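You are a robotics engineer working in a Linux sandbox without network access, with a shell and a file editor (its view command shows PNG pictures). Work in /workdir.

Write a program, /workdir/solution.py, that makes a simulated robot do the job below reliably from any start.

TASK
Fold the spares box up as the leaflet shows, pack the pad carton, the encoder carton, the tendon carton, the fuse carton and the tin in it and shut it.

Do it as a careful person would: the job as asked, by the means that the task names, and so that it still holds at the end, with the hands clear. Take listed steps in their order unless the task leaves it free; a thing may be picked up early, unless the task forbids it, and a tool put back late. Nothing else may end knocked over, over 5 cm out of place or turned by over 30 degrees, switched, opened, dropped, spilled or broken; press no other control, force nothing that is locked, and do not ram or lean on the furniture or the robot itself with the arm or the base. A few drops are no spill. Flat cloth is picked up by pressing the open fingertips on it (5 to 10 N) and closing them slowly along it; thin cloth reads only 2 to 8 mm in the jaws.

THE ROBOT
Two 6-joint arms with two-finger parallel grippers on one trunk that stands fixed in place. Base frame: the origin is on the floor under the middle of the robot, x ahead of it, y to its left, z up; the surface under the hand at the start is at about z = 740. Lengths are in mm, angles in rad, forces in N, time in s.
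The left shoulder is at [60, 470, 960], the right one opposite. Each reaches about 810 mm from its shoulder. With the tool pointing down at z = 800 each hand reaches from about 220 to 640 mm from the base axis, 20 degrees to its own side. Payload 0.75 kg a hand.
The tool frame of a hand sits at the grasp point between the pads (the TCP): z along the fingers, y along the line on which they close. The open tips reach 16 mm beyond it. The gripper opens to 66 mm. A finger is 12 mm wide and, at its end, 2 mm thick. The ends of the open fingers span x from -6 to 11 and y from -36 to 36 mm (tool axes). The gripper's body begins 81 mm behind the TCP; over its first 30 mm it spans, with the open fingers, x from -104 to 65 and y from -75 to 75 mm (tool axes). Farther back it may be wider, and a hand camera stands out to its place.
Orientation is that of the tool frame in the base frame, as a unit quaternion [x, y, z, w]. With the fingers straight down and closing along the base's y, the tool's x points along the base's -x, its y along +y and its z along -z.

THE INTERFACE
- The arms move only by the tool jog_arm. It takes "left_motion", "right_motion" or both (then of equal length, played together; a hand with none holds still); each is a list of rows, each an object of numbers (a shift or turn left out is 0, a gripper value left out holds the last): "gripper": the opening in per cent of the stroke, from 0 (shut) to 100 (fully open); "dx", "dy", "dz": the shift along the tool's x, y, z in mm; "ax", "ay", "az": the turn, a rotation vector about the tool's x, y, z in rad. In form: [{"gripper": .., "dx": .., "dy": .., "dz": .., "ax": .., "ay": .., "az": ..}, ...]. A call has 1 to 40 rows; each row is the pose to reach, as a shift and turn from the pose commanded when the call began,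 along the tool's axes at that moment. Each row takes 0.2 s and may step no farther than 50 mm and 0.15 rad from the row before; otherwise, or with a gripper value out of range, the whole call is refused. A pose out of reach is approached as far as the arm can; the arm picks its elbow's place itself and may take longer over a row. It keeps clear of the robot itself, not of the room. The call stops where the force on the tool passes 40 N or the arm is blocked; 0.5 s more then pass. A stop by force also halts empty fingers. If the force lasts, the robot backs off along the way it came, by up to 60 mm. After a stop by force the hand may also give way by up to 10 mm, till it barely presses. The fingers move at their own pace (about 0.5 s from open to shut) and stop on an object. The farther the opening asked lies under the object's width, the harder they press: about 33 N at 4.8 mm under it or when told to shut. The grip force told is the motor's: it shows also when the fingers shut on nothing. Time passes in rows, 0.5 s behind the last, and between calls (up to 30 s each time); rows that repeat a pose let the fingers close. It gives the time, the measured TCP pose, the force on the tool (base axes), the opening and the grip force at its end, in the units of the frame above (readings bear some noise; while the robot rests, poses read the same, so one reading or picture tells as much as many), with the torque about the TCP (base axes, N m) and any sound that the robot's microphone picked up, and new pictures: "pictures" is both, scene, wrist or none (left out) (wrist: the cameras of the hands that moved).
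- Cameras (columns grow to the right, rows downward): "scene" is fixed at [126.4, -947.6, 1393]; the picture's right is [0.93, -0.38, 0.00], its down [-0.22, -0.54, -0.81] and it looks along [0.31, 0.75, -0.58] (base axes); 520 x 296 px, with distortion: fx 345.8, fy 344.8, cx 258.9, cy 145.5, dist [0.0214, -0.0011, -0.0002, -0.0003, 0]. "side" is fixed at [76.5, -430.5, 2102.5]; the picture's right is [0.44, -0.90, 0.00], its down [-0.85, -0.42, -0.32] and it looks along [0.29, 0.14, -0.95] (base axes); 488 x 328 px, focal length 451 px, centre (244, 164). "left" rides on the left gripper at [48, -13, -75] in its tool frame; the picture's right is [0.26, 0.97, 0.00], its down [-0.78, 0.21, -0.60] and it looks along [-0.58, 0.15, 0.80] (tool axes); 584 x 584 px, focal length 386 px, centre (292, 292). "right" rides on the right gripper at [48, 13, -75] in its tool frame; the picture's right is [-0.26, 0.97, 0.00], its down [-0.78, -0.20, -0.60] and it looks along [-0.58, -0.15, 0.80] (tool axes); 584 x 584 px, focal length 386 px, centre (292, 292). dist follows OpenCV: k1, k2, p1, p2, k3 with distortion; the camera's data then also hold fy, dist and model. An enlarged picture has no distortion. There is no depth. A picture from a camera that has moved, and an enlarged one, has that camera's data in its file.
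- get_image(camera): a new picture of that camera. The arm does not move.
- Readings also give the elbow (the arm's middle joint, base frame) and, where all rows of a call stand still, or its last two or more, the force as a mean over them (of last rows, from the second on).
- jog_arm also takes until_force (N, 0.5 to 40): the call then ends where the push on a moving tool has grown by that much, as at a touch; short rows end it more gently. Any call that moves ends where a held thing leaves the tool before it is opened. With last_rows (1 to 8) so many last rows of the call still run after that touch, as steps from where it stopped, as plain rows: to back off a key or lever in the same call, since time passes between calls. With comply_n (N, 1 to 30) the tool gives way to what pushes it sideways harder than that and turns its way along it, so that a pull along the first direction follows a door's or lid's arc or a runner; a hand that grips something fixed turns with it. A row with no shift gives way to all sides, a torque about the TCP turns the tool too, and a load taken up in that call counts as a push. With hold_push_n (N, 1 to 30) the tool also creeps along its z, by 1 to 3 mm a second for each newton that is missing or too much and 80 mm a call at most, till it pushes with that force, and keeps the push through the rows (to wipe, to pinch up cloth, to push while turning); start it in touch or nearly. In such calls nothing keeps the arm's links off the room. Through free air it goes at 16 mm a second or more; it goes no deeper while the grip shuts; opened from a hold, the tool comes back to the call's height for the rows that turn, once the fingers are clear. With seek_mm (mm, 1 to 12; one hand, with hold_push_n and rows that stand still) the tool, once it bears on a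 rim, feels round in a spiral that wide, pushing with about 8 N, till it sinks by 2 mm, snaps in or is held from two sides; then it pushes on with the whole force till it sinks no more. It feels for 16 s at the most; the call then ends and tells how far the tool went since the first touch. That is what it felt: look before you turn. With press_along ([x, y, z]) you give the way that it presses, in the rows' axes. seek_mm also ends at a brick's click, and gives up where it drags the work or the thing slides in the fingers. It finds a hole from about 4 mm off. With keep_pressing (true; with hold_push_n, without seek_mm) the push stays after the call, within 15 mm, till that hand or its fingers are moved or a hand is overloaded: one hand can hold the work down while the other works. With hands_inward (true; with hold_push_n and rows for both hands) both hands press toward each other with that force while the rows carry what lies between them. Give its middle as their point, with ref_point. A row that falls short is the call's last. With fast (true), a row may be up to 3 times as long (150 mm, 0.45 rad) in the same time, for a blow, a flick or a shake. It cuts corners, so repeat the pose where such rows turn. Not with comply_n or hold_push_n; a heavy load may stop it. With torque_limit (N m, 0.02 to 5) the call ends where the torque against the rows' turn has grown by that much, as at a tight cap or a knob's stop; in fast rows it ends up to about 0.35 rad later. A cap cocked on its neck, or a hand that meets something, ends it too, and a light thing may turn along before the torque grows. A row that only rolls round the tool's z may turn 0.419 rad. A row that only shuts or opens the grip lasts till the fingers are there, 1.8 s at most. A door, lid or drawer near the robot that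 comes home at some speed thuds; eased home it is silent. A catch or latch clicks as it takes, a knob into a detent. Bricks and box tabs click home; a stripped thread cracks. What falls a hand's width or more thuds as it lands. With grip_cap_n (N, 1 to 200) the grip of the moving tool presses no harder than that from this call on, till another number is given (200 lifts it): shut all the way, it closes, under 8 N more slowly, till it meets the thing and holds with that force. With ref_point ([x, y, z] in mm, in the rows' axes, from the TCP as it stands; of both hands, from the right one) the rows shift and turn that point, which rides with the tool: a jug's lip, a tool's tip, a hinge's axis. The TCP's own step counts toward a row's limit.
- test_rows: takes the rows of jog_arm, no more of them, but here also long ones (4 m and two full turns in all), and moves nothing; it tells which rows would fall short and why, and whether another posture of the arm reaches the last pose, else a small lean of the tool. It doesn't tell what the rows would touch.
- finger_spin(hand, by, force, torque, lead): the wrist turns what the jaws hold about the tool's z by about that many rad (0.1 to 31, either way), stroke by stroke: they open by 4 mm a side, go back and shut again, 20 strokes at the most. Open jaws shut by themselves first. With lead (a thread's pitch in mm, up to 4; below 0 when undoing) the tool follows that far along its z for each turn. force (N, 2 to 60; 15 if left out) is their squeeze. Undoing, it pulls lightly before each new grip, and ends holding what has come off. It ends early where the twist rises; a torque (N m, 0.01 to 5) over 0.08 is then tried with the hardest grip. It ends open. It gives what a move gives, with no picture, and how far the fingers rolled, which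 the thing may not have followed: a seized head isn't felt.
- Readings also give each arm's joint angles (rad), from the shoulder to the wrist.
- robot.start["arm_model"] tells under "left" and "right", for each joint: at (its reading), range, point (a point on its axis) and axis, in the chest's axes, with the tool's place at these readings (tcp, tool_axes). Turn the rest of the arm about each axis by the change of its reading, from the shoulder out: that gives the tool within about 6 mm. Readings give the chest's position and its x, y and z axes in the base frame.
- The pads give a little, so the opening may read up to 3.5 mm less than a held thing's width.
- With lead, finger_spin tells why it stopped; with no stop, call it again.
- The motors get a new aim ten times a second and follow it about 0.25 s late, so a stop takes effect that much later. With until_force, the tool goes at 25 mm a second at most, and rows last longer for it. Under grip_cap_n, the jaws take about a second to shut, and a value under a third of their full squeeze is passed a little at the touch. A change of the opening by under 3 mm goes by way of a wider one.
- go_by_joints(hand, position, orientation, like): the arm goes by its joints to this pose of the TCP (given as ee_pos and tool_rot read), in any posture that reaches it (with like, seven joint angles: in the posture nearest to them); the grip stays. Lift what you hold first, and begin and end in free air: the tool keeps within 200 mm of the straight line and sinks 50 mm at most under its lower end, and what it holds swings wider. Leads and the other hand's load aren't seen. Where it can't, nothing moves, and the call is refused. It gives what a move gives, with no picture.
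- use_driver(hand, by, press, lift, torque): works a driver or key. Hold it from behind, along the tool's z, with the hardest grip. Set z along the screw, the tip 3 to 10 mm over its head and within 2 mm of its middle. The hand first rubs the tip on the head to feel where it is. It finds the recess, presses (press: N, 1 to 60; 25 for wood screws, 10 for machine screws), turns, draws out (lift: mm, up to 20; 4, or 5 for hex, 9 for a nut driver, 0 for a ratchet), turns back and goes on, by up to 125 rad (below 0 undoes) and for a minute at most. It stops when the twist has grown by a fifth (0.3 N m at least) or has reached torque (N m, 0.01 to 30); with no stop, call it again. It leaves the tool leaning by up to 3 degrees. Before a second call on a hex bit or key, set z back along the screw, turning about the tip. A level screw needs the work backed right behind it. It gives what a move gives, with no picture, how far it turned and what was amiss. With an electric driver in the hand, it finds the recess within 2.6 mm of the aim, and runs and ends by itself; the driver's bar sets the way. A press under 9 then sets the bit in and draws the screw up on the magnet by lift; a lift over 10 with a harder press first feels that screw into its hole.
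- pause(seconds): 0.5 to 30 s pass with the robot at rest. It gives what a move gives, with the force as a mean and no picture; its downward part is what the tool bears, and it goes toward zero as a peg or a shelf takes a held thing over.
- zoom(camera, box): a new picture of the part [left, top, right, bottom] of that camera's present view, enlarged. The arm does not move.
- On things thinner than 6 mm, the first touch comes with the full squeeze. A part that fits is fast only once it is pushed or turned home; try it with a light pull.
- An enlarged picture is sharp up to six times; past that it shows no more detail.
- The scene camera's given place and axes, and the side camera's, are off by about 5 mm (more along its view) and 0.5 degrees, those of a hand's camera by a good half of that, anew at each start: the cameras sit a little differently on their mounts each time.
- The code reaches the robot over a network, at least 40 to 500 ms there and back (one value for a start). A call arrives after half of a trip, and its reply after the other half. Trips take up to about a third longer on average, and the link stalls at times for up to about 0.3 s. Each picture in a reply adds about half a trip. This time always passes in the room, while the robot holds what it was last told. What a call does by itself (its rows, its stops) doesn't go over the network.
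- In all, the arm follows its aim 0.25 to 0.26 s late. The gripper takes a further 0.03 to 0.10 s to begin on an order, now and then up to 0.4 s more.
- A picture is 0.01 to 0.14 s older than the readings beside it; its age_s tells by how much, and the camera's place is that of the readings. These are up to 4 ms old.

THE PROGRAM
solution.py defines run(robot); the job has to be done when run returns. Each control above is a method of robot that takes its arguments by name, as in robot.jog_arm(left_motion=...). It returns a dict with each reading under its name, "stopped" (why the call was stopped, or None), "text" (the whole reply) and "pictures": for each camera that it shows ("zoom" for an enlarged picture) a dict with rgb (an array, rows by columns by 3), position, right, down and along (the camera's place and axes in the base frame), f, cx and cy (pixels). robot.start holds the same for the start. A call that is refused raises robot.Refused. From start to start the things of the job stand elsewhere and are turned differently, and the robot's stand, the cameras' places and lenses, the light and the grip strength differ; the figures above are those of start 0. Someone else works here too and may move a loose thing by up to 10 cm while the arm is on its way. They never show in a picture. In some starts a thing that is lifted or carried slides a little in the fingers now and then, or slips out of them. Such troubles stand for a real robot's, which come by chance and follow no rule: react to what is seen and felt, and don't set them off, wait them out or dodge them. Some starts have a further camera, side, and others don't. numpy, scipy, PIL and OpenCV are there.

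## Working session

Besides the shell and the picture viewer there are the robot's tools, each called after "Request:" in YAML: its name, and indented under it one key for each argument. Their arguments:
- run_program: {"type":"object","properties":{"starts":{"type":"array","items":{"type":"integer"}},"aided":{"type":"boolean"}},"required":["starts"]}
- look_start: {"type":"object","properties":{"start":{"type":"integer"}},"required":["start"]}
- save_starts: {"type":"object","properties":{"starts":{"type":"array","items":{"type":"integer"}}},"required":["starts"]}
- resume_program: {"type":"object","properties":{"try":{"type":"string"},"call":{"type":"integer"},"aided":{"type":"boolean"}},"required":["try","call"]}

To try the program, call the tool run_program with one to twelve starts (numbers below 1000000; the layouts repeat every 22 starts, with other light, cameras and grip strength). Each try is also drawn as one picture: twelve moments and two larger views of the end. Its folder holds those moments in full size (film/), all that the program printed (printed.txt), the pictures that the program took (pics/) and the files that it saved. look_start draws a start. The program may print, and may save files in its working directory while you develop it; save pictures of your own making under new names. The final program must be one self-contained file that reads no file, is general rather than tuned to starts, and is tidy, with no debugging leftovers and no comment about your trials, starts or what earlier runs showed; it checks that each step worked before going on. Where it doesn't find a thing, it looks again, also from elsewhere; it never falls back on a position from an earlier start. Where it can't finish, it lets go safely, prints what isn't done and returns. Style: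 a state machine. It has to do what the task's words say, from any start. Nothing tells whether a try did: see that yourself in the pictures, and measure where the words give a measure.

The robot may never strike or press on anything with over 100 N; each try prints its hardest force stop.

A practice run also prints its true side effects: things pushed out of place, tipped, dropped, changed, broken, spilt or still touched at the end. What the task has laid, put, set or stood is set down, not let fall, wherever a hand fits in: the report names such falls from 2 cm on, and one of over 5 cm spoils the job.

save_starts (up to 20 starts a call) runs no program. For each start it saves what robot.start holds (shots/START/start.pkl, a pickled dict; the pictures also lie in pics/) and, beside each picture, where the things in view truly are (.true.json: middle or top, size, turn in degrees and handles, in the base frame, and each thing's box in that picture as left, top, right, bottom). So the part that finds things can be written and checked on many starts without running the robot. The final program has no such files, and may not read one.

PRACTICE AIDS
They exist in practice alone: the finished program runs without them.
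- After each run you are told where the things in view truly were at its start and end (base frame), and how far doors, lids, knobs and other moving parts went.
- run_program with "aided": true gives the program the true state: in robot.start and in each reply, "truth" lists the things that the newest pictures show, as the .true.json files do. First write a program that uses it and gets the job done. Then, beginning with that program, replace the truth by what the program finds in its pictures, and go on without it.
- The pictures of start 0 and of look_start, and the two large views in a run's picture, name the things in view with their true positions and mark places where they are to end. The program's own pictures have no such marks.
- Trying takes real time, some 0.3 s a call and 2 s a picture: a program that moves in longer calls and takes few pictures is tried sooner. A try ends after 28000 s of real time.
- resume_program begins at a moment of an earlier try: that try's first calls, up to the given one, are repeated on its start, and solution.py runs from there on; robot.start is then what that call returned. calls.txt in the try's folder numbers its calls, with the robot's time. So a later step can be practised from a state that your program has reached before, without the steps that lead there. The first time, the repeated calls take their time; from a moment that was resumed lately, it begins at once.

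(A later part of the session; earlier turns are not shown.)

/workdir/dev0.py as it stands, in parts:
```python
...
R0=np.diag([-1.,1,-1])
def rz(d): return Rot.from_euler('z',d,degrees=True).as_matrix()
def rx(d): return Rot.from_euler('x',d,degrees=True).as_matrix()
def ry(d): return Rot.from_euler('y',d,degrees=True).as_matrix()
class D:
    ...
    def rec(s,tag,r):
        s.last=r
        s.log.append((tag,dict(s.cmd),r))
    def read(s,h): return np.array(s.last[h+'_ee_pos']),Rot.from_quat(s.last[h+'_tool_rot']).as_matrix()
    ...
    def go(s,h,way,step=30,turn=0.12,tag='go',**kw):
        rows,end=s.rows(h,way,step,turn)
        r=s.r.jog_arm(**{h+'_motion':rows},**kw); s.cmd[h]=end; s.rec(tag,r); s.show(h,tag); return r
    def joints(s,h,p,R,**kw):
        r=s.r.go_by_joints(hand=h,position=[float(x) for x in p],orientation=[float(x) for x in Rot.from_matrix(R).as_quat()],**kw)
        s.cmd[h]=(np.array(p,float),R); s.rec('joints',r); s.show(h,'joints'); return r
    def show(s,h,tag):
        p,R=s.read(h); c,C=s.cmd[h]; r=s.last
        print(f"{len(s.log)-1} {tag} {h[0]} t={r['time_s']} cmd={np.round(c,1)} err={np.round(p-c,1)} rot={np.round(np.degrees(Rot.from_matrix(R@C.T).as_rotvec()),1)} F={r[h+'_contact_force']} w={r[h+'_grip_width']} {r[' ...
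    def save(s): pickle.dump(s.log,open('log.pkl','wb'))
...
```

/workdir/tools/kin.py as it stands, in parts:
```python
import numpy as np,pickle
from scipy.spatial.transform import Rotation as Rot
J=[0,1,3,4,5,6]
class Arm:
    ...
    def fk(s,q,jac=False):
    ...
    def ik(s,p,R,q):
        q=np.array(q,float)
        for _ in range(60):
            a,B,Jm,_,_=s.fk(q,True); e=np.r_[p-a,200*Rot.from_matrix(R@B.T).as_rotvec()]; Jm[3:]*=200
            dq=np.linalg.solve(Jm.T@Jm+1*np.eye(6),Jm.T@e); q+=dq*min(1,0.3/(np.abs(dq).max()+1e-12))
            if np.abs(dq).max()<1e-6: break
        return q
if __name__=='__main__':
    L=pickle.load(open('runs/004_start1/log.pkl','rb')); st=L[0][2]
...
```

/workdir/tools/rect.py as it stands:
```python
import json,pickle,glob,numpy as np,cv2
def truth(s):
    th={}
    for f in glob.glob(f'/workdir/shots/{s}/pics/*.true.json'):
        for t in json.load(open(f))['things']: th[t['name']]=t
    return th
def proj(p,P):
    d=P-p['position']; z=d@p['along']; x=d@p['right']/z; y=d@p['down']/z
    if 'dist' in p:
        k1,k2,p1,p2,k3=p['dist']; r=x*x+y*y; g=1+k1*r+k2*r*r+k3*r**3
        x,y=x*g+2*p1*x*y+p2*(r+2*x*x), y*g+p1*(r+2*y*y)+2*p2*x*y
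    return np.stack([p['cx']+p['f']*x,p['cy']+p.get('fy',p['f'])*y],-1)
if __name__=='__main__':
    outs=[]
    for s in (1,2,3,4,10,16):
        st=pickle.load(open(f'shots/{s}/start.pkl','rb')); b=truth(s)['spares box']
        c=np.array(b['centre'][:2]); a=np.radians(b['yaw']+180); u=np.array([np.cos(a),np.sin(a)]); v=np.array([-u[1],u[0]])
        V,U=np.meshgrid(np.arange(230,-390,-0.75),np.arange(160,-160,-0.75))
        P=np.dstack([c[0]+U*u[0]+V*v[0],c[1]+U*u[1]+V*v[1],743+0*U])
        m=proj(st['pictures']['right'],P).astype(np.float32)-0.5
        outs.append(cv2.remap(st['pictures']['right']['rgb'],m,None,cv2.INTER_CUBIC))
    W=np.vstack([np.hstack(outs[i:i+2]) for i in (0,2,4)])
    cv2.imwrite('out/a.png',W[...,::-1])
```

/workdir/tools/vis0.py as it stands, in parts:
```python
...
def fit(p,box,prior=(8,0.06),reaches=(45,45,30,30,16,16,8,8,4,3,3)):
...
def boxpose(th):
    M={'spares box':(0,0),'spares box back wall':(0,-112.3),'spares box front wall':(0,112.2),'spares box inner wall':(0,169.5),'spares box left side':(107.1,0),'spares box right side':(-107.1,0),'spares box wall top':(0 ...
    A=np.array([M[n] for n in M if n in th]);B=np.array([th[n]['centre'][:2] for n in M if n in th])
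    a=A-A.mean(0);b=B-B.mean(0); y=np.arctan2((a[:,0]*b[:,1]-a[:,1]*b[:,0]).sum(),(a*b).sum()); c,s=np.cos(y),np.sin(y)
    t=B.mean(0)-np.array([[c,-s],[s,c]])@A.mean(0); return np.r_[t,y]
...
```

```bash
cd /workdir; python3 - <<'E'
k=open('tools/kin.py').read().split("if __name__")[0].replace("import numpy as np,pickle\nfrom scipy.spatial.transform import Rotation as Rot\n","")
open('dev0.py','a').write(k)
E
cat > e3.py <<'E'
def run(robot):
    d=D(robot); t0=time.time()
    th={t['name']:t for t in robot.start['truth']}; b=th['spares box']; c=np.array(b['centre']); B=rz(b['yaw']+180)
    rng=np.random.default_rng(1)
    try:
        d.joints('left',[300,500,1000],R0)
        h='right'; a=Arm(robot.start,h)
        n=0
        while n<26:
            R=rx(rng.uniform(-15,40))@ry(rng.uniform(-35,35))@rz(rng.choice([0,0,90,-90,180])+rng.uniform(-20,20))@R0
            tgt=c+B@np.array([rng.uniform(-90,90),rng.choice([130,-140,-140,60]),0])
            look=R@np.array([-0.3,-0.08,0.95]); dist=rng.uniform(170,380)
            p=tgt-look*dist-R@np.array([48,13,-75])
            if p[2]<800 or p[0]>520 or p[0]<260 or R[2,2]>-0.7: continue
            q0=np.array(d.last[h+'_joint angles'])[J]
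            q=a.ik(p,R,[0.7,0.5,1.3,0,1.2,0.0]); q[5]=(q[5]+np.pi)%(2*np.pi)-np.pi
            if np.linalg.norm(a.fk(q)[0]-p)>0.5 or (q<a.rng[:,0]+.1).any() or (q>a.rng[:,1]-.1).any() or q[4]<0.3: continue
            m=int(np.ceil(np.abs((q-q0)/[.06,.06,.09,.09,.09,.11]).max()))
            way=[]
            for k in range(1,m+1):
                P,Q=a.fk(q0+(q-q0)*k/m); P[2]=max(P[2],min(p[2],d.cmd[h][0][2])); way.append((P,Q))
            way[-1]=(p,R)
            for k in range(0,m,15): d.go(h,way[k:k+15],step=45,turn=0.14,tag='via')
            d.go(h,[(p,R)],pictures='wrist',tag='pic'); n+=1
        print('real',time.time()-t0)
    finally: d.save()
E
cat dev0.py e3.py > solution.py
```

```text
(no output)
```

Request:
run_program:
  starts: [11,4]
  aided: true

```text
start 11: the program ran to its end; ended at 162 s after 69 calls; force stops 0; side effects: none; picture: runs/006_start11/film.png
truly, at the start (base frame, mm): spares box middle [474.0, -125.0, 742.0], turned -176.0 degrees; pad carton middle [642.0, 170.0, 749.0], turned 169.0 degrees; spares box inside top [474.0, -126.0, 743.0], turned -176.0 degrees; encoder carton middle [318.0, 96.0, 750.0], turned -162.0 degrees; tendon carton middle [449.0, 133.0, 749.0], turned -173.0 degrees; fuse carton middle [557.0, 153.0, 749.0], turned -40.0 degrees; tin middle [341.0, -12.0, 752.0], turned 161.0 degrees; spares box right side middle [367.0, -132.0, 741.0], turned to -0.0 degrees (shut 90.0, open 0.0); spares box inner wall middle [462.0, 44.0, 742.0], turned to -0.0 degrees (shut 90.0, open 0.0); spares box right back ear middle [375.0, -244.0, 741.0], turned to 0.0 degrees (shut 90.0, open 0.0); spares box wall top middle [464.0, 16.0, 741.0], turned to -0.0 degrees (shut 90.0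, open 0.0); spares box right front ear middle [360.0, -20.0, 741.0], turned to -0.0 degrees (shut 90.0, open 0.0); spares box front wall middle [466.0, -13.0, 741.0], turned to 0.0 degrees (shut 90.0, open 0.0); spares box back wall middle [482.0, -237.0, 742.0], turned to -0.0 degrees (shut 90.0, open 0.0); spares box right lid wing middle [393.0, -354.0, 741.0], turned to 0.0 degrees (shut 90.0, open 0.0); spares box left front ear middle [573.0, -5.0, 741.0], turned to 0.0 degrees (shut 90.0, open 0.0)
truly, at the end (base frame, mm): spares box middle [474.0, -125.0, 742.0], turned -176.0 degrees; pad carton middle [642.0, 170.0, 749.0], turned 169.0 degrees; spares box inside top [474.0, -126.0, 743.0], turned -176.0 degrees; encoder carton middle [318.0, 96.0, 750.0], turned -162.0 degrees; tendon carton middle [449.0, 133.0, 749.0], turned -173.0 degrees; fuse carton middle [557.0, 153.0, 749.0], turned -40.0 degrees; tin middle [341.0, -12.0, 752.0], turned 161.0 degrees; spares box left side middle [581.0, -117.0, 741.0], turned to -0.0 degrees (shut 90.0, open 0.0); spares box back wall middle [482.0, -237.0, 742.0], turned to -0.0 degrees (shut 90.0, open 0.0); spares box left back ear middle [589.0, -229.0, 742.0], turned to 0.0 degrees (shut 90.0, open 0.0); spares box front wall middle [466.0, -13.0, 741.0], turned to 0.0 degrees (shut 90.0, open 0.0); spares box right side middle [367.0, -132.0, 741.0], turned to -0.0 degrees (shut 90.0, open 0.0); spares box left front ear middle [573.0, -5.0, 741.0], turned to 0.0 degrees (shut 90.0, open 0.0); spares box wall top middle [464.0, 16.0, 741.0], turned to -0.0 degrees (shut 90.0, open 0.0); spares box right back ear middle [375.0, -244.0, 741.0], turned to 0.0 degrees (shut 90.0, open 0.0); spares box inner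 wall middle [462.0, 44.0, 742.0], turned to -0.0 degrees (shut 90.0, open 0.0)
truly, parts that move: spares box right side turns from 90 (shut) to 0 (open) degrees: -0 at the start, -0 to -0 on the way, -0 at the end; spares box inner wall turns from 90 (shut) to 0 (open) degrees: -0 at the start, -0 to -0 on the way, -0 at the end; spares box right back ear turns from 90 (shut) to 0 (open) degrees: 0 at the start, 0 to 0 on the way, 0 at the end; spares box wall top turns from 90 (shut) to 0 (open) degrees: -0 at the start, -0 to -0 on the way, -0 at the end; spares box right front ear turns from 90 (shut) to 0 (open) degrees: -0 at the start, -0 to -0 on the way, -0 at the end; spares box front wall turns from 90 (shut) to 0 (open) degrees: 0 at the start, 0 to 0 on the way, 0 at the end; spares box back wall turns from 90 (shut) to 0 (open) degrees: -0 at the start, -0 to -0 on the way, -0 at the end; spares box right lid wing turns from 90 (shut) to 0 (open) degrees: 0 at the start, 0 to 0 on the way, 0 at the end
[ 429.4 -221.9  920.4] err=[-2.8 -1.8  1.7] rot=[0.4 0.3 0. ] F=[-6.4, -6.5, -0.7] w=66.1 
49 via r t=113.7 cmd=[ 260.1 -203.   965.5] err=[-0.5  1.3 -1.9] rot=[ 0.  -0.  -0.2] F=[4.9, 8.6, -2.1] w=66.1 
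50 pic r t=114.6 cmd=[ 260.1 -203.   965.5] err=[-0.7  0.8 -1.9] rot=[-0.1 -0.2 -0.3] F=[4.0, 9.6, -2.8] w=66.1 
51 via r t=118.5 cmd=[ 369.5 -212.3  897.4] err=[-0.7  1.4  4.2] rot=[ 0.6 -0.4 -0.3] F=[-0.3, 0.4, 3.8] w=66.1 
52 via r t=122.3 cmd=[ 458.7 -261.   831.1] err=[0.2 2.  5.5] rot=[ 0.7 -0.3 -0.4] F=[0.3, 1.1, 5.6] w=66.1 
53 via r t=123.2 cmd=[ 463.5 -265.2  826.7] err=[-1.3  2.   3.8] rot=[ 0.3  0.1 -0.3] F=[-3.6, -1.3, 4.4] w=66.1 
54 pic r t=124.2 cmd=[ 463.5 -265.2  826.7] err=[-1.2  2.   3.5] rot=[ 0.4  0.2 -0.3] F=[-3.5, -1.7, 3.8] w=66.1 
55 via r t=128.0 cmd=[ 471.6 -139.7  827.9] err=[-1.  -0.6  2.8] rot=[-0.1  0.2  0.3] F=[-9.7, -8.1, 1.2] w=66.1 
56 via r t=131.4 cmd=[394.  -14.  843.2] err=[1.2 0.6 1. ] rot=[-0.1 -0.2  0.4] F=[-13.4, -15.2, 0.1] w=66.1 
57 pic r t=132.3 cmd=[394.  -14.  843.2] err=[0.8 0.9 1.3] rot=[-0.1 -0.  -0.1] F=[-9.5, -10.7, 1.0] w=66.1 
58 via r t=135.5 cmd=[ 437.  -262.3  831.7] err=[-3.7  2.  -6.8] rot=[-0.   1.  -0.4] F=[11.1, 7.1, -4.7] w=66.1 
59 pic r t=136.4 cmd=[ 437.  -262.3  831.7] err=[-3.7  2.  -6.7] rot=[ 0.1  1.  -0.2] F=[8.2, 4.8, -4.6] w=66.1 
60 via r t=140.1 cmd=[ 455.2 -260.3  844.1] err=[-0.8  0.4  1.6] rot=[ 0.4  0.  -0.6] F=[-9.5, -7.3, 1.1] w=66.1 
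61 pic r t=141.0 cmd=[ 455.2 -260.3  844.1] err=[-0.7  0.5  1.7] rot=[ 0.4  0.  -0.6] F=[-8.7, -6.0, 0.7] w=66.1 
62 via r t=144.9 cmd=[482.2 -59.5 822.4] err=[-0.9 -1.3  1. ] rot=[-0.3  0.1 -0.2] F=[-11.9, -7.7, 2.9] w=66.1 
63 pic r t=145.8 cmd=[482.2 -59.5 822.4] err=[-0.   0.8  1.8] rot=[ 0.  -0.1 -0.2] F=[-10.5, -6.6, 3.8] w=66.1 
64 via r t=149.9 cmd=[497.2 -50.4 919.2] err=[1.1 0.  1.1] rot=[ 0.2  0.1 -0.2] F=[-13.2, -9.0, -1.0] w=66.1 
65 via r t=153.5 cmd=[ 492.5  -82.2 1002. ] err=[ -1.5  -4.9 -32.3] rot=[-2.7  4.1 -0.3] F=[-17.1, -12.3, -15.4] w=66.1 
66 pic r t=154.4 cmd=[ 492.5  -82.2 1002. ] err=[  2.2  -2.2 -13.2] rot=[-0.8  1.1 -0. ] F=[4.8, 2.5, -4.5] w=66.1 
67 via r t=158.3 cmd=[ 504.  -110.   977.9] err=[  1.8   2.1 -11. ] rot=[-0.5  1.3  0.2] F=[-14.9, -8.7, -12.5] w=66.1 
68 via r t=161.2 cmd=[ 505.3 -131.1  968.2] err=[ 5.1  4.9 -1. ] rot=[-1.4  2.2 -0.4] F=[-6.0, -3.1, -2.5] w=66.1 
69 pic r t=162.1 cmd=[ 505.3 -131.1  968.2] err=[ 5.1  4.9 -1.1] rot=[-1.4  2.3 -0.4] F=[-5.8, -3.5, -2.2] w=66.1 
real 169.27293872833252

start 4: the program ran to its end; ended at 155 s after 67 calls; force stops 0; side effects: none; picture: runs/006_start4/film.png
truly, at the start (base frame, mm): spares box middle [492.0, -37.0, 741.0], turned -173.0 degrees; pad carton middle [297.0, 30.0, 749.0], turned -177.0 degrees; spares box inside top [493.0, -38.0, 743.0], turned -173.0 degrees; encoder carton middle [364.0, 302.0, 750.0], turned -13.0 degrees; tendon carton middle [441.0, 218.0, 749.0], turned -11.0 degrees; fuse carton middle [581.0, 275.0, 749.0], turned 168.0 degrees; tin middle [582.0, 161.0, 749.0], turned 108.0 degrees; spares box inner wall middle [472.0, 132.0, 741.0], turned to -0.0 degrees (shut 90.0, open 0.0); spares box right side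 middle [386.0, -50.0, 741.0], turned to -0.0 degrees (shut 90.0, open 0.0); spares box right front ear middle [373.0, 62.0, 741.0], turned to -0.0 degrees (shut 90.0, open 0.0); spares box wall top middle [475.0, 103.0, 741.0], turned to -0.0 degrees (shut 90.0, open 0.0); spares box front wall middle [479.0, 75.0, 741.0], turned to -0.0 degrees (shut 90.0, open 0.0); spares box right back ear middle [400.0, -161.0, 741.0], turned to 0.0 degrees (shut 90.0, open 0.0); spares box left front ear middle [585.0, 88.0, 741.0], turned to -0.0 degrees (shut 90.0, open 0.0); spares box back wall middle [506.0, -148.0, 741.0], turned to -0.0 degrees (shut 90.0, open 0.0); spares box right lid wing middle [423.0, -269.0, 741.0], turned to 0.0 degrees (shut 90.0, open 0.0)
truly, at the end (base frame, mm): spares box middle [492.0, -37.0, 741.0], turned -173.0 degrees; pad carton middle [297.0, 30.0, 749.0], turned -177.0 degrees; spares box inside top [493.0, -38.0, 743.0], turned -173.0 degrees; encoder carton middle [364.0, 302.0, 750.0], turned -13.0 degrees; tendon carton middle [441.0, 218.0, 749.0], turned -11.0 degrees; fuse carton middle [581.0, 275.0, 749.0], turned 168.0 degrees; tin middle [582.0, 161.0, 749.0], turned 108.0 degrees; spares box right side middle [386.0, -50.0, 741.0], turned to -0.0 degrees (shut 90.0, open 0.0); spares box right front ear middle [373.0, 62.0, 741.0], turned to -0.0 degrees (shut 90.0, open 0.0); spares box right back ear middle [400.0, -161.0, 741.0], turned to 0.0 degrees (shut 90.0, open 0.0); spares box front wall middle [479.0, 75.0, 741.0], turned to -0.0 degrees (shut 90.0, open 0.0); spares box wall top middle [475.0, 103.0, 741.0], turned to -0.0 degrees (shut 90.0, open 0.0); spares box back wall middle [506.0, -148.0, 741.0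], turned to -0.0 degrees (shut 90.0, open 0.0); spares box inner wall middle [472.0, 132.0, 741.0], turned to -0.0 degrees (shut 90.0, open 0.0); spares box right lid wing middle [423.0, -269.0, 741.0], turned to 0.0 degrees (shut 90.0, open 0.0); spares box left side middle [599.0, -24.0, 741.0], turned to -0.0 degrees (shut 90.0, open 0.0)
truly, parts that move: spares box inner wall turns from 90 (shut) to 0 (open) degrees: -0 at the start, -0 to -0 on the way, -0 at the end; spares box right side turns from 90 (shut) to 0 (open) degrees: -0 at the start, -0 to -0 on the way, -0 at the end; spares box right front ear turns from 90 (shut) to 0 (open) degrees: -0 at the start, -0 to -0 on the way, -0 at the end; spares box wall top turns from 90 (shut) to 0 (open) degrees: -0 at the start, -0 to -0 on the way, -0 at the end; spares box front wall turns from 90 (shut) to 0 (open) degrees: -0 at the start, -0 to -0 on the way, -0 at the end; spares box right back ear turns from 90 (shut) to 0 (open) degrees: 0 at the start, 0 to 0 on the way, 0 at the end; spares box left front ear turns from 90 (shut) to 0 (open) degrees: -0 at the start, -0 to -0 on the way, -0 at the end; spares box back wall turns from 90 (shut) to 0 (open) degrees: -0 at the start, -0 to -0 on the way, -0 at the end
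=108.3 cmd=[ 462.4 -175.4  830.7] err=[-2.6  1.1  1. ] rot=[0.4 0.3 0.2] F=[-12.4, -9.7, 0.3] w=65.9 
47 pic r t=109.2 cmd=[ 462.4 -175.4  830.7] err=[-2.5  1.2  1.1] rot=[0.4 0.3 0.2] F=[-11.9, -8.5, 0.7] w=65.9 
48 via r t=111.8 cmd=[421.4  35.5 843.2] err=[-2.4 -1.3  1.9] rot=[-0.3  0.3 -0.5] F=[-6.7, -11.8, 3.6] w=65.9 
49 pic r t=112.7 cmd=[421.4  35.5 843.2] err=[-2.1 -1.1  2. ] rot=[-0.3  0.2 -0.5] F=[-4.6, -8.7, 3.8] w=65.9 
50 via r t=116.5 cmd=[ 482.1 -107.4  843.1] err=[ -4.8  -2.7 -16.2] rot=[-0.5  1.4 -0.2] F=[1.0, 1.8, -8.3] w=65.9 
51 via r t=119.0 cmd=[ 480.6 -172.4  843.1] err=[ -4.7  -1.  -12.7] rot=[-0.3  1.1  0.1] F=[2.4, 2.1, -6.4] w=65.9 
52 pic r t=119.9 cmd=[ 480.6 -172.4  843.1] err=[ -5.   -1.2 -12.4] rot=[-0.4  1.1  0. ] F=[2.2, 1.6, -7.2] w=65.9 
53 via r t=124.7 cmd=[ 481.7 -223.   843.8] err=[-2.5  1.   0.8] rot=[0.2 0.1 0.2] F=[-19.9, -6.3, 1.0] w=65.9 
54 pic r t=125.6 cmd=[ 481.7 -223.   843.8] err=[-2.6  1.1  0.7] rot=[0.3 0.3 0.1] F=[-18.5, -7.7, 0.7] w=65.9 
55 via r t=129.8 cmd=[ 497.7 -217.7  942.4] err=[  0.3  -1.  -10.9] rot=[ 0.1  1.8 -0.5] F=[19.7, 10.3, 1.2] w=65.9 
56 pic r t=130.8 cmd=[ 497.7 -217.7  942.4] err=[  0.3  -1.2 -10.8] rot=[ 0.1  1.8 -0.5] F=[19.3, 10.1, 0.8] w=65.9 
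57 via r t=134.6 cmd=[ 486.  -122.2  886.8] err=[ -3.1   1.3 -10.6] rot=[-0.   1.4  0.1] F=[16.2, 7.5, -4.1] w=65.9 
58 via r t=135.5 cmd=[ 487.5 -120.1  884.9] err=[ -2.6   1.7 -10. ] rot=[-0.1  1.5  0.2] F=[14.8, 7.6, -3.9] w=65.9 
59 pic r t=136.4 cmd=[ 487.5 -120.1  884.9] err=[-2.6  1.8 -9.8] rot=[-0.1  1.5  0.2] F=[14.9, 7.7, -4.1] w=65.9 
60 via r t=139.3 cmd=[ 476.8 -275.3  911.3] err=[-2.   2.7 -7.9] rot=[0.6 1.4 0.1] F=[13.7, 5.0, -0.7] w=65.9 
61 pic r t=140.2 cmd=[ 476.8 -275.3  911.3] err=[-2.4  2.4 -7.6] rot=[0.5 1.3 0.3] F=[14.2, 4.9, -2.8] w=65.9 
62 via r t=144.0 cmd=[ 430.6 -250.5  855.7] err=[0.3 1.1 3.8] rot=[ 0.9 -0.3 -0.3] F=[3.5, 2.3, 3.4] w=65.9 
63 via r t=147.7 cmd=[ 391.  -207.8  831.7] err=[2.5 1.6 6.3] rot=[ 0.9 -0.3 -0.3] F=[1.9, 1.6, 5.5] w=65.9 
64 via r t=149.4 cmd=[ 373.3 -188.6  825.3] err=[2.  1.8 5.7] rot=[ 1.1 -0.4 -0.3] F=[1.9, 1.9, 4.0] w=65.9 
65 pic r t=150.3 cmd=[ 373.3 -188.6  825.3] err=[1.8 2.  5.5] rot=[ 1.1 -0.4 -0.3] F=[2.5, 0.7, 3.6] w=65.9 
66 via r t=154.3 cmd=[335.  -28.6 931.4] err=[ -0.3  -5.3 -12.4] rot=[-1.1  0.5  0.1] F=[1.0, -1.0, -8.2] w=65.9 
67 pic r t=155.2 cmd=[335.  -28.6 931.4] err=[ -0.1  -4.9 -11.5] rot=[-1.   0.5 -0.1] F=[0.1, -0.3, -7.3] w=65.9 
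real 151.1206293106079
```

```bash
cd /workdir; tail -n 2 runs/00[67]*/printed.txt
```

```text
==> runs/006_start11/printed.txt <==
69 pic r t=162.1 cmd=[ 505.3 -131.1  968.2] err=[ 5.1  4.9 -1.1] rot=[-1.4  2.3 -0.4] F=[-5.8, -3.5, -2.2] w=66.1 
real 169.27293872833252

==> runs/006_start4/printed.txt <==
67 pic r t=155.2 cmd=[335.  -28.6 931.4] err=[ -0.1  -4.9 -11.5] rot=[-1.   0.5 -0.1] F=[0.1, -0.3, -7.3] w=65.9 
real 151.1206293106079
```

```bash
cd /workdir; cat > tools/cal.py <<'E'
import sys; sys.path.insert(0,'/workdir/tools')
from vis0 import *
from kin import *
np.set_printoptions(suppress=True,linewidth=220,precision=1)
D={}
for run in ('006_start11','006_start4'):
    L=pickle.load(open(f'runs/{run}/log.pkl','rb')); st=L[0][2]; box=boxpose({t['name']:t for t in st['truth']}); a=Arm(st,'right'); out=[]
    for i,(tag,cmd,r) in enumerate(L):
        if tag!='pic': continue
        p=r['pictures']['right']; f=fit(p,box)
        if f is None or f['n']<40 or f['n']<0.85*f['tot']: print(i,'bad'); continue
        x=f['x']; R=Rot.from_rotvec(x[3:]).as_matrix(); d=np.array(r['right_ee_pos'])-p['position']; T=Rot.from_quat(r['right_tool_rot']).as_matrix()
        q=np.array(r['right_joint angles'])[J]; tc=x[:3]+R@d-d
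        print(i,np.round(np.degrees(q)),'rot',np.degrees(x[3:]),'tcp',tc,'| tool rot',T.T@np.degrees(x[3:]),'tcp',T.T@tc,f['n'],'sd',np.sqrt(np.diag(f['C']))[:3].max().round(1))
        out.append(dict(q=a.ik(np.array(r['right_ee_pos']),T,q),f=f,p={k:v for k,v in p.items() if k!='rgb'},ee=np.array(r['right_ee_pos']),T=T,qc=a.ik(*cmd['right'],q),F=r['right_contact_force']))
    D[run]=(st['arm_model'],out)
pickle.dump(D,open('out/cal.pkl','wb'))
E
python3 tools/cal.py
```

```text
3 [22. 32. 75. 11. 91. 22.] rot [-4.1  1.1 -0.7] tcp [ 2.  -7.1 -5.6] | tool rot [3.7 0.9 2.1] tcp [-3.9 -7.3  4.1] 164 sd 0.8
5 [ 65.  32.  59. -16.  87.  74.] rot [-2.7 -1.5 -2.5] tcp [12.3 -8.5 -2.1] | tool rot [ 3.  -1.8  1.8] tcp [-12.2  -6.5   6.1] 204 sd 0.6
8 [-10.  20.  89.  33.  97.  -9.] rot [-2.8  3.5  0.5] tcp [-1.8  2.1 -8.1] | tool rot [2.6 2.6 2.6] tcp [-1.  -3.3  7.8] 261 sd 0.7
10 [ 12. -18. 134.  12.  36. -94.] rot [-1.5  2.3 -0.2] tcp [ 3.6  6.4 -7.9] | tool rot [-2.4  1.2 -0. ] tcp [-4.4  0.   9.9] 249 sd 0.7
13 [ 51.   8. 105.  -3.  43.  55.] rot [-2.7  0.7 -0.8] tcp [10.2 -7.2 -6.2] | tool rot [2.9 0.4 0.2] tcp [-8.7 -8.8  6.5] 136 sd 2.2
15 [ 59.  37.  74. -31.  60.  57.] rot [-2.  -1.4 -1.7] tcp [13.  -5.8  0.9] | tool rot [ 2.9 -0.6  0.6] tcp [-9.8 -8.5  6. ] 112 sd 3.2
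18 [  34.   17.  113.  -44.   27. -118.] rot [-2.  0. -1.] tcp [ 4.4 -0.  -6.7] | tool rot [-2.2 -0.4 -0.3] tcp [-0.1 -0.   8. ] 148 sd 1.0
21 [ -15.   14.  106.   38.   69. -100.] rot [-1.1  3.4  0.8] tcp [-0.7 10.6 -5.2] | tool rot [-2.6  2.2  1.2] tcp [-4.8  3.3 10.3] 239 sd 0.5
23 [  12.   -5.  144.   52.   21. -100.] rot [0.  2.2 1.3] tcp [ 2.4 10.8 -5.3] | tool rot [-2.5  0.8 -0.3] tcp [-6.9  3.9  9.5] 170 sd 0.9
26 [27. 41. 75. 38. 63. 13.] rot [-3.1  2.1  0.8] tcp [ -0.6  -2.9 -10.3] | tool rot [3.2 1.9 1. ] tcp [-1.4 -8.   7. ] 85 sd 3.8
29 [ -9. -15. 146.  58.  51. -25.] rot [-0.2  3.1  1.6] tcp [ 0.1  7.1 -8.1] | tool rot [1.4 3.1 0.7] tcp [ 3.  -0.8 10.3] 215 sd 0.4
32 [ 44.  -0. 119. -25.  54. -27.] rot [-2.6 -0.6 -1.3] tcp [11.7 -1.5 -2.3] | tool rot [0.8 2.8 0.4] tcp [ -0.2 -10.2   6.4] 239 sd 0.5
34 [13. 40. 58. 41. 95. -5.] rot [-3.4  2.7  0.5] tcp [  1.7   0.1 -13. ] | tool rot [2.3 2.8 2.3] tcp [-3.5 -8.8  9.1] 135 sd 1.9
36 [ 44.  37.  83.  23.  48. -58.] rot [-2.7  1.2  0.2] tcp [ 2.3 -0.  -7.3] | tool rot [-1.1  2.7  0.4] tcp [ 2.7 -2.5  6.7] 54 sd 2.4
39 [ -5.  -2. 123.  45.  63.  52.] rot [-1.5  3.5  1.1] tcp [ -5.8   3.9 -10.1] | tool rot [ 3.7 -0.8  1.1] tcp [-1.5 -7.5  9.6] 166 sd 0.9
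42 [ 49.  25.  93.  21.  41. 110.] rot [-3.   1.2  0.1] tcp [ -1.2  -6.4 -11.5] | tool rot [ 1.9 -2.5  0.3] tcp [-9.9 -4.6  7.4] 93 sd 1.1
45 [ 29.  14. 118.  65.  27. -23.] rot [-0.6  2.5  1.9] tcp [ 1.   3.2 -7.5] | tool rot [ 0.4  3.2 -0.1] tcp [ 1.3 -2.2  7.8] 107 sd 3.9
48 [ 42.  15. 100. -22.  57.  56.] rot [-2.7 -0.5 -1.5] tcp [10.3 -7.8 -1.1] | tool rot [ 3.1 -0.6  0.5] tcp [-9.6 -6.9  5.4] 106 sd 2.7
50 [ 68.  -0. 113. -26.  73.  72.] rot [-2.3 -2.3 -1.6] tcp [15.8 -7.8  0.9] | tool rot [ 3.  -1.8  1.1] tcp [-13.9  -8.4   6.8] 219 sd 0.9
54 [  33.   20.  115.  -37.   24. -121.] rot [-1.9 -0.6 -0.8] tcp [ 0.7 -0.7 -6.1] | tool rot [-2.1  0.4 -0.2] tcp [-2.3  0.6  5.7] 62 sd 3.5
57 [48. 54. 47. 15. 83. 50.] rot [-4.1  0.2 -1. ] tcp [ 6.1 -9.1 -7.8] | tool rot [ 3.8 -0.3  1.9] tcp [-8.2 -9.5  4.9] 125 sd 0.6
59 [ 32.  25. 102.  -7.  50.  21.] rot [-3.2  0.8 -0.7] tcp [ 7.2 -5.7 -2.9] | tool rot [2.9 1.7 0.4] tcp [-5.2 -7.2  3.8] 77 sd 3.2
61 [ 33.  26.  97. -13.  55. -65.] rot [-3.   0.1 -1. ] tcp [ 5.2 -0.3 -4.5] | tool rot [-1.   2.9  0.6] tcp [ 0.9 -4.5  5.2] 136 sd 0.4
63 [  33.   50.   65.   41.   59. -154.] rot [-2.9  1.8  0.4] tcp [-8.4  3.2 -6.8] | tool rot [-3.1 -0.9  1.1] tcp [-6.6  3.3  8.6] 66 sd 3.1
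66 [ 34.  57.  12.  22. 106.  28.] rot [-3.4  1.4 -1.9] tcp [  1.8 -12.1 -12.3] | tool rot [2.8 1.3 2.8] tcp [  0.2 -15.7   7.3] 102 sd 3.2
69 [  29.   66.    1.   28.  115. -122.] rot [-3.8  0.9 -1.7] tcp [-10.5  -3.7 -10.2] | tool rot [-3.   0.8  2.9] tcp [-5.   9.5 10.7] 117 sd 2.1
3 [ 29.  46.  49.  13. 100.  32.] rot [ 1.   0.6 -5.5] tcp [-0.3  0.  -4.2] | tool rot [-2.8  0.3  4.9] tcp [-1.2 -0.2  4.1] 158 sd 0.8
5 [ 1. 24. 83. 37. 93.  1.] rot [ 0.9  2.  -5.6] tcp [ 3.3  1.5 -0.8] | tool rot [-2.8 -1.4  5.1] tcp [-3.4  1.2  0.5] 251 sd 0.7
7 bad
10 [56. 22. 84. -6. 50. 61.] rot [ 3.4  2.8 -5.5] tcp [ 3.2 -0.4 -2.4] | tool rot [-1.6  1.   6.8] tcp [-2.4 -1.1  3. ] 182 sd 1.2
12 [ 62.  62.  25. -27.  82.  48.] rot [ 4.4  1.8 -3.8] tcp [ 2.6 -4.1 -3.3] | tool rot [-2.5  1.5  5.3] tcp [ 0.4 -3.9  4.4] 122 sd 2.1
15 [  42.   29.   94.  -38.   37. -120.] rot [ 4.9  0.7 -5.2] tcp [-2.9 -1.6 -6.3] | tool rot [ 1.3 -0.5  7. ] tcp [-6.   0.7  3.7] 127 sd 1.4
17 bad
20 [35. 54. 49. 35. 69. 27.] rot [ 1.6  3.2 -5.7] tcp [4.8 0.1 0.3] | tool rot [-2.7 -0.1  6.1] tcp [-4.7  0.8 -1. ] 95 sd 4.5
23 [ 13.  -9. 141.  65.  37. -14.] rot [ 2.6  2.8 -6.4] tcp [ 7.4 -5.4 -1.6] | tool rot [-1.1 -1.8  7.2] tcp [-8.9 -2.6  0. ] 220 sd 0.5
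26 [ 50.  14. 101. -24.  60. -23.] rot [ 3.9  0.4 -5.6] tcp [-0.5  1.3 -6.4] | tool rot [-1.5 -1.6  6.5] tcp [-1.8  2.9  5.6] 230 sd 0.4
28 [ 50.  50.  56.  18.  58. -48.] rot [ 2.5  3.  -5.7] tcp [4.2 1.9 0.9] | tool rot [-0.6 -2.6  6.5] tcp [-2.2 -4.2 -0.1] 71 sd 2.2
31 [ 10.   4. 116.  46.  55.  63.] rot [ 2.2  2.5 -6.2] tcp [ 3.  -0.9 -1.3] | tool rot [-2.3  1.   6.6] tcp [-2.2  2.5  0.7] 177 sd 0.9
33 [ 54.  38.  71.  16.  49. 120.] rot [ 2.7  2.6 -5.9] tcp [-0.6 -1.8 -1.7] | tool rot [-0.9  2.2  6.6] tcp [-2.1 -1.3  0.7] 113 sd 2.2
36 [ 39.  23. 103.  52.  23.  -3.] rot [ 2.9  3.4 -6. ] tcp [10.3 -6.9 -1.1] | tool rot [-0.9 -1.3  7.3] tcp [-10.4  -6.7  -0.7] 106 sd 4.3
38 [ 48.  30.  77. -21.  67.  58.] rot [ 3.8  0.6 -5.4] tcp [ 1.5 -2.3 -5.7] | tool rot [-1.7  1.5  6.2] tcp [ 0.4 -1.5  6.2] 103 sd 3.1
40 [ 69.  16.  92. -26.  78.  70.] rot [ 3.3  0.8 -5.3] tcp [-0.9 -2.3 -7.4] | tool rot [-1.3  1.9  5.8] tcp [ 3.7 -0.3  6.9] 222 sd 1.0
44 [  41.   31.   96.  -32.   34. -120.] rot [ 3.6  0.5 -5. ] tcp [-3.5  1.1 -6.4] | tool rot [ 0.8 -0.3  6.1] tcp [-6.  -1.5  4. ] 64 sd 4.5
47 [39. 35. 82. -6. 60. 26.] rot [ 2.7  0.7 -6.5] tcp [ 1.5 -0.3 -2.7] | tool rot [-2.2  0.4  6.7] tcp [-1.1 -0.5  2.9] 80 sd 2.7
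49 [ 58.  40.  82. -35.  22.  78.] rot [ 4.4  3.7 -4.7] tcp [ 3.5 -4.3 -0.2] | tool rot [-1.   0.6  7.4] tcp [-2.6 -4.9  0.2] 86 sd 2.8
52 [ 40.  39.  76. -12.  65. -61.] rot [ 3.  -0.2 -6.1] tcp [-1.3  2.  -5.8] | tool rot [-0.  -2.4  6.4] tcp [-3.2  1.1  5.3] 175 sd 0.3
54 [20. 52. 57. 28. 97.  1.] rot [-0.2  1.1 -5.7] tcp [ 0.6  2.4 -2.7] | tool rot [-2.6 -1.5  5. ] tcp [-2.5  0.8  2.6] 145 sd 0.6
56 bad
59 [  29.   33.   86.   45.   48. -159.] rot [ 2.5  3.1 -6.2] tcp [ 3.7 -0.2  1.5] | tool rot [2.6 0.7 6.9] tcp [ 3.3 -1.9 -1.2] 122 sd 1.6
61 bad
65 [ 52.  17. 123. -55.  25. 119.] rot [ 4.2  1.8 -5.9] tcp [-0.2 -5.5 -5.5] | tool rot [-0.1  1.2  7.3] tcp [ 0.7 -6.6  4. ] 134 sd 0.7
67 [ 63.  17. 102. -25.  30. 163.] rot [ 4.   3.3 -5.2] tcp [ 0.2 -2.3 -5.6] | tool rot [0.6 1.1 7.2] tcp [-3.9 -2.5  3.8] 211 sd 0.3
```

```bash
cd /workdir; cat > tools/cal2.py <<'E'
import sys; sys.path.insert(0,'/workdir/tools')
from vis0 import *
from kin import *
from scipy.optimize import least_squares
np.set_printoptions(suppress=True,linewidth=220,precision=2)
D=pickle.load(open('out/cal.pkl','rb'))
def torque(a,q):
    p,R,Jm,A,P=a.fk(q,True)
    cm=[(1,0.8,P[1]+0.72*(P[2]-P[1])),(2,0.32,P[2]+0.5*(P[3]-P[2])),(3,0.41,P[3]+0.6*(P[4]-P[3])),(4,0.115,P[4]+0.45*(P[5]-P[4])),(5,0.6,p+R@[-10,0,-105])]
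    return np.array([sum(m*9.81e-3*A[j]@np.cross(c-P[j],[0,0,-1]) for k,m,c in cm if k>=j) for j in range(6)])
def predict(a,o,dq,mount,base):
    p0,R0=a.fk(o['q']); p1,R1=a.fk(o['q']+dq)
    pc=R0.T@(o['p']['position']-p0)
    B=Rot.from_rotvec(base[3:]).as_matrix(); c=np.array([400,-130,740.])
    pos=B@(p1+R1@(pc+mount[:3])-c)+c+base[:3]
    return np.r_[pos-o['p']['position'],Rot.from_matrix(B@R1@Rot.from_rotvec(mount[3:]).as_matrix()@R0.T).as_rotvec()]
for run,(m,out) in D.items():
    a=Arm({'arm_model':m},'right')
    for o in out: o['tau']=torque(a,o['q']); o['L']=np.linalg.cholesky(np.linalg.inv(o['f']['C']*0.1+np.diag([.3**2]*3+[.001**2]*3))).T
    for name,use in (('off',(0,0,0)),('flex',(1,0,0)),('flex+back',(1,1,0)),('flex+lag',(1,0,1)),('all',(1,1,1))):
        def dq(x,o): return x[:6]+use[0]*x[18:24]*o['tau']+use[1]*x[24:30]*np.tanh(o['tau']/0.03)+use[2]*x[30:36]*(o['q']-o['qc'])
        sd=np.r_[[.05]*6,[3]*3,[.006]*3,[.5,.5,.3,1e-4,1e-4,.003],[.03]*6,[.02]*6,[1]*6]
        def res(x,raw=False):
            E=[predict(a,o,dq(x,o),x[6:12],x[12:18])-o['f']['x'] for o in out]
            if raw: return np.array(E)
            return np.r_[np.concatenate([o['L']@e for o,e in zip(out,E)]),x/sd]
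        s=least_squares(res,np.zeros(36),x_scale=sd,loss='soft_l1'); x=s.x; E=res(x,True)
        good=[np.sqrt(np.diag(o['f']['C']))[:3].max()<1.3 for o in out]
        print(run,name,'cost',round(s.cost,1),'rms pos',np.sqrt((E[good,:3]**2).mean(0)),'rot',np.degrees(np.sqrt((E[good,3:]**2).mean(0))))
        print('   off',np.degrees(x[:6]),'mount',x[6:9],np.degrees(x[9:12]),'flex',np.degrees(x[18:24]),'back',np.degrees(x[24:30]),'lag',x[30:36])
E
python3 tools/cal2.py
```

```text
006_start11 off cost 212.9 rms pos [0.55 0.64 0.47] rot [0.12 0.14 0.05]
   off [ 0.52  0.05  0.23 -2.49  2.1   2.43] mount [-4.15 -2.37  5.  ] [ 0.15 -0.05  0.03] flex [0. 0. 0. 0. 0. 0.] back [0. 0. 0. 0. 0. 0.] lag [0. 0. 0. 0. 0. 0.]
006_start11 flex cost 206.1 rms pos [0.57 0.63 0.56] rot [0.1  0.12 0.05]
   off [ 0.52 -0.03  0.27 -2.5   2.07  2.44] mount [-4.2  -2.36  5.39] [ 0.16 -0.05  0.03] flex [-0.    0.01 -0.    0.26  0.49  0.79] back [0. 0. 0. 0. 0. 0.] lag [0. 0. 0. 0. 0. 0.]
006_start11 flex+back cost 205.1 rms pos [0.55 0.65 0.56] rot [0.1  0.12 0.04]
   off [ 0.52 -0.01  0.17 -2.51  2.07  2.45] mount [-4.23 -2.35  5.44] [ 0.16 -0.05  0.03] flex [-0.    0.01  0.02  0.26  0.26 -0.8 ] back [-0.   -0.    0.03  0.    0.04  0.08] lag [0. 0. 0. 0. 0. 0.]
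006_start11 flex+lag cost 177.2 rms pos [0.55 0.63 0.57] rot [0.11 0.13 0.05]
   off [ 0.52  0.    0.34 -2.49  2.06  2.46] mount [-4.21 -2.39  5.52] [ 0.16 -0.06  0.03] flex [ 0.    0.01 -0.02  0.26  0.6   0.2 ] back [-0.  0.  0.  0.  0. -0.] lag [ 0.   -0.03  0.02 -0.05 -0.11 -0.01]
006_start11 all cost 174.3 rms pos [0.51 0.66 0.58] rot [0.11 0.12 0.06]
   off [ 0.53  0.06  0.13 -2.5   2.06  2.48] mount [-4.24 -2.38  5.59] [ 0.16 -0.07  0.03] flex [-0.    0.    0.03  0.25 -0.06 -0.56] back [0.   0.01 0.02 0.01 0.1  0.03] lag [ 0.02 -0.03  0.02 -0.06 -0.12 -0.  ]
006_start4 off cost 105.9 rms pos [0.63 0.46 0.48] rot [0.08 0.1  0.03]
   off [-0.74 -0.21  0.29  2.38 -1.22  4.56] mount [-2.38 -1.06  4.78] [0.06 0.01 0.05] flex [0. 0. 0. 0. 0. 0.] back [0. 0. 0. 0. 0. 0.] lag [0. 0. 0. 0. 0. 0.]
006_start4 flex cost 101.9 rms pos [0.62 0.48 0.43] rot [0.07 0.09 0.03]
   off [-0.73 -0.1   0.31  2.37 -1.2   4.58] mount [-2.39 -1.03  4.68] [0.07 0.01 0.05] flex [-0.   -0.01 -0.03 -0.28 -0.07 -0.08] back [0. 0. 0. 0. 0. 0.] lag [0. 0. 0. 0. 0. 0.]
006_start4 flex+back cost 101.2 rms pos [0.63 0.49 0.42] rot [0.07 0.08 0.03]
   off [-0.74 -0.08  0.25  2.36 -1.21  4.58] mount [-2.38 -1.01  4.67] [0.07 0.02 0.05] flex [-0.   -0.01 -0.03 -0.4   0.22  0.39] back [ 0.   -0.01  0.04  0.02 -0.05 -0.02] lag [0. 0. 0. 0. 0. 0.]
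006_start4 flex+lag cost 99.9 rms pos [0.58 0.48 0.44] rot [0.06 0.09 0.03]
   off [-0.75 -0.07  0.35  2.35 -1.23  4.56] mount [-2.32 -0.98  4.56] [0.08 0.01 0.05] flex [ 0.   -0.01 -0.04 -0.29 -0.12  0.25] back [ 0.  0. -0. -0. -0.  0.] lag [0.09 0.   0.02 0.07 0.08 0.09]
006_start4 all cost 99.7 rms pos [0.59 0.49 0.43] rot [0.06 0.09 0.03]
   off [-0.75 -0.06  0.3   2.34 -1.24  4.56] mount [-2.32 -0.97  4.57] [0.07 0.02 0.05] flex [-0.   -0.01 -0.04 -0.35  0.04  0.29] back [ 0.   -0.01  0.05  0.01 -0.03 -0.  ] lag [0.08 0.   0.02 0.07 0.06 0.08]
```

```bash
cd /workdir
sed -i 's/        print(f"{len(s.log)-1} {tag}/        say(f"{len(s.log)-1} {tag}/' dev0.py
cat >> dev0.py <<'E'
def say(*a):
    with open('say.txt','a') as f: print(*a,file=f)
E
cat > e4.py <<'E'
def run(robot):
    d=D(robot); t0=time.time()
    try:
        for h,p,R in (('right',[400,-130,850],R0),('right',[400,-300,830],rx(-20)@R0),('left',[380,50,830],rx(-35)@R0)):
            a=Arm(robot.start,h)
            d.joints(h,p,R); q0=a.ik(np.array(p),R,np.array(d.last[h+'_joint angles'])[J])
            seq=list(range(0,10))+list(range(10,-10,-1))+list(range(-10,3))+[2]*5
            for k in seq:
                q=q0+k*np.array([.002,.005,-.005,.004,.004,.004])
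                d.go(h,[a.fk(q)],tag='id')
            r=robot.pause(seconds=10); d.rec('id',r)
            for k in (12,12,12,-12,-12,-12,0,0,0):
                q=q0+k*np.array([.002,.005,-.005,.004,.004,.004])
                d.go(h,[a.fk(q)],tag='id')
        print('real',time.time()-t0)
    finally: d.save()
E
cat dev0.py e4.py > solution.py
```

```text
(no output)
```

Request:
run_program:
  starts: [4]

```text
start 4: the program ran to its end; ended at 194 s after 177 calls; force stops 0; side effects: none; picture: runs/007_start4/film.png
truly, at the start (base frame, mm): spares box middle [492.0, -37.0, 741.0], turned -173.0 degrees; pad carton middle [297.0, 30.0, 749.0], turned -177.0 degrees; spares box inside top [493.0, -38.0, 743.0], turned -173.0 degrees; encoder carton middle [364.0, 302.0, 750.0], turned -13.0 degrees; tendon carton middle [441.0, 218.0, 749.0], turned -11.0 degrees; fuse carton middle [581.0, 275.0, 749.0], turned 168.0 degrees; tin middle [582.0, 161.0, 749.0], turned 108.0 degrees; spares box inner wall middle [472.0, 132.0, 741.0], turned to -0.0 degrees (shut 90.0, open 0.0); spares box right side middle [386.0, -50.0, 741.0], turned to -0.0 degrees (shut 90.0, open 0.0); spares box right front ear middle [373.0, 62.0, 741.0], turned to -0.0 degrees (shut 90.0, open 0.0); spares box wall top middle [475.0, 103.0, 741.0], turned to -0.0 degrees (shut 90.0, open 0.0); spares box front wall middle [479.0, 75.0, 741.0], turned to -0.0 degrees (shut 90.0, open 0.0); spares box right back ear middle [400.0, -161.0, 741.0], turned to 0.0 degrees (shut 90.0, open 0.0); spares box left front ear middle [585.0, 88.0, 741.0], turned to -0.0 degrees (shut 90.0, open 0.0); spares box back wall middle [506.0, -148.0, 741.0], turned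 to -0.0 degrees (shut 90.0, open 0.0); spares box right lid wing middle [423.0, -269.0, 741.0], turned to 0.0 degrees (shut 90.0, open 0.0)
truly, at the end (base frame, mm): spares box middle [492.0, -37.0, 741.0], turned -173.0 degrees; pad carton middle [297.0, 30.0, 749.0], turned -177.0 degrees; spares box inside top [493.0, -38.0, 743.0], turned -173.0 degrees; encoder carton middle [364.0, 302.0, 750.0], turned -13.0 degrees; tendon carton middle [441.0, 218.0, 749.0], turned -11.0 degrees; fuse carton middle [581.0, 275.0, 749.0], turned 168.0 degrees; tin middle [582.0, 161.0, 749.0], turned 108.0 degrees; spares box right front ear middle [373.0, 62.0, 741.0], turned to -0.0 degrees (shut 90.0, open 0.0); spares box right lid wing middle [423.0, -269.0, 741.0], turned to 0.0 degrees (shut 90.0, open 0.0); spares box right side middle [386.0, -50.0, 741.0], turned to -0.0 degrees (shut 90.0, open 0.0); spares box front wall middle [479.0, 75.0, 741.0], turned to -0.0 degrees (shut 90.0, open 0.0); spares box wall top middle [475.0, 103.0, 741.0], turned to -0.0 degrees (shut 90.0, open 0.0); spares box inner wall middle [472.0, 132.0, 741.0], turned to -0.0 degrees (shut 90.0, open 0.0); spares box lid middle [519.0, -254.0, 741.0], turned to 0.0 degrees (shut 90.0, open 0.0); spares box right back ear middle [400.0, -161.0, 741.0], turned to 0.0 degrees (shut 90.0, open 0.0); spares box lid flap middle [532.0, -356.0, 741.0], turned to 0.0 degrees (shut 90.0, open 0.0)
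truly, parts that move: spares box inner wall turns from 90 (shut) to 0 (open) degrees: -0 at the start, -0 to -0 on the way, -0 at the end; spares box right side turns from 90 (shut) to 0 (open) degrees: -0 at the start, -0 to -0 on the way, -0 at the end; spares box right front ear turns from 90 (shut) to 0 (open) degrees: -0 at the start, -0 to -0 on the way, -0 at the end; spares box wall top turns from 90 (shut) to 0 (open) degrees: -0 at the start, -0 to -0 on the way, -0 at the end; spares box front wall turns from 90 (shut) to 0 (open) degrees: -0 at the start, -0 to -0 on the way, -0 at the end; spares box right back ear turns from 90 (shut) to 0 (open) degrees: 0 at the start, 0 to 0 on the way, 0 at the end; spares box left front ear turns from 90 (shut) to 0 (open) degrees: -0 at the start, -0 to -0 on the way, -0 at the end; spares box back wall turns from 90 (shut) to 0 (open) degrees: -0 at the start, -0 to -0 on the way, -0 at the end
real 196.17691230773926
```

```bash
cd /workdir; cat > tools/plot.py <<'E'
import numpy as np,cv2
def plot(series,w=560,h=260,title='',ylim=None):
    im=np.full((h,w,3),255,np.uint8); cols=[(0,0,255),(255,0,0),(0,160,0),(0,140,255),(200,0,200),(0,0,0)]
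    X=np.concatenate([s[0] for s in series]);Y=np.concatenate([s[1] for s in series]); x0,x1=X.min(),X.max(); y0,y1=ylim or (Y.min(),Y.max())
    f=lambda x,y:(int(40+(x-x0)/(x1-x0+1e-9)*(w-50)),int(h-20-(y-y0)/(y1-y0+1e-9)*(h-40)))
    for y in np.linspace(y0,y1,5): cv2.putText(im,f'{y:.1f}',(0,f(x0,y)[1]),0,0.4,(0,0,0)); cv2.line(im,f(x0,y),f(x1,y),(220,220,220))
    for x in np.linspace(x0,x1,5): cv2.putText(im,f'{x:.1f}',(f(x,y0)[0]-15,h-4),0,0.4,(0,0,0))
    for s,c in zip(series,cols):
        P=[f(x,y) for x,y in zip(s[0],s[1])]
        if len(s)<3: cv2.polylines(im,[np.array(P)],False,c)
        for p in P: cv2.circle(im,p,2,c,-1)
    cv2.putText(im,title,(50,12),0,0.45,(0,0,0)); return im
E
cat > tools/id.py <<'E'
import sys,glob; sys.path.insert(0,'/workdir/tools')
from kin import *; from plot import *
L=pickle.load(open(sorted(glob.glob('runs/007*'))[0]+'/log.pkl','rb')); st=L[0][2]
segs=[];
for tag,cmd,r in L:
    if tag=='joints': segs.append([])
    if tag=='id': segs[-1].append((cmd,r))
rows=[]
for seg,h in zip(segs,('right','right','left')):
    a=Arm(st,h); QC=[];QM=[]
    for cmd,r in seg:
        q=np.array(r[h+'_joint angles'])[J]; QC.append(a.ik(*cmd[h],q)); QM.append(a.ik(np.array(r[h+'_ee_pos']),Rot.from_quat(r[h+'_tool_rot']).as_matrix(),q))
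    QC=np.array(QC);QM=np.array(QM); n=np.arange(len(QC))
    rows.append(np.vstack([plot([(n,1000*(QM-QC)[:,j]),(n,200*(QC-QC[0])[:,j])],title=f'{h} j{j} lag mrad; cmd/5',h=200) for j in range(6)]))
cv2.imwrite('out/a.png',np.hstack(rows))
E
python3 tools/id.py
```

```text
(no output)
```

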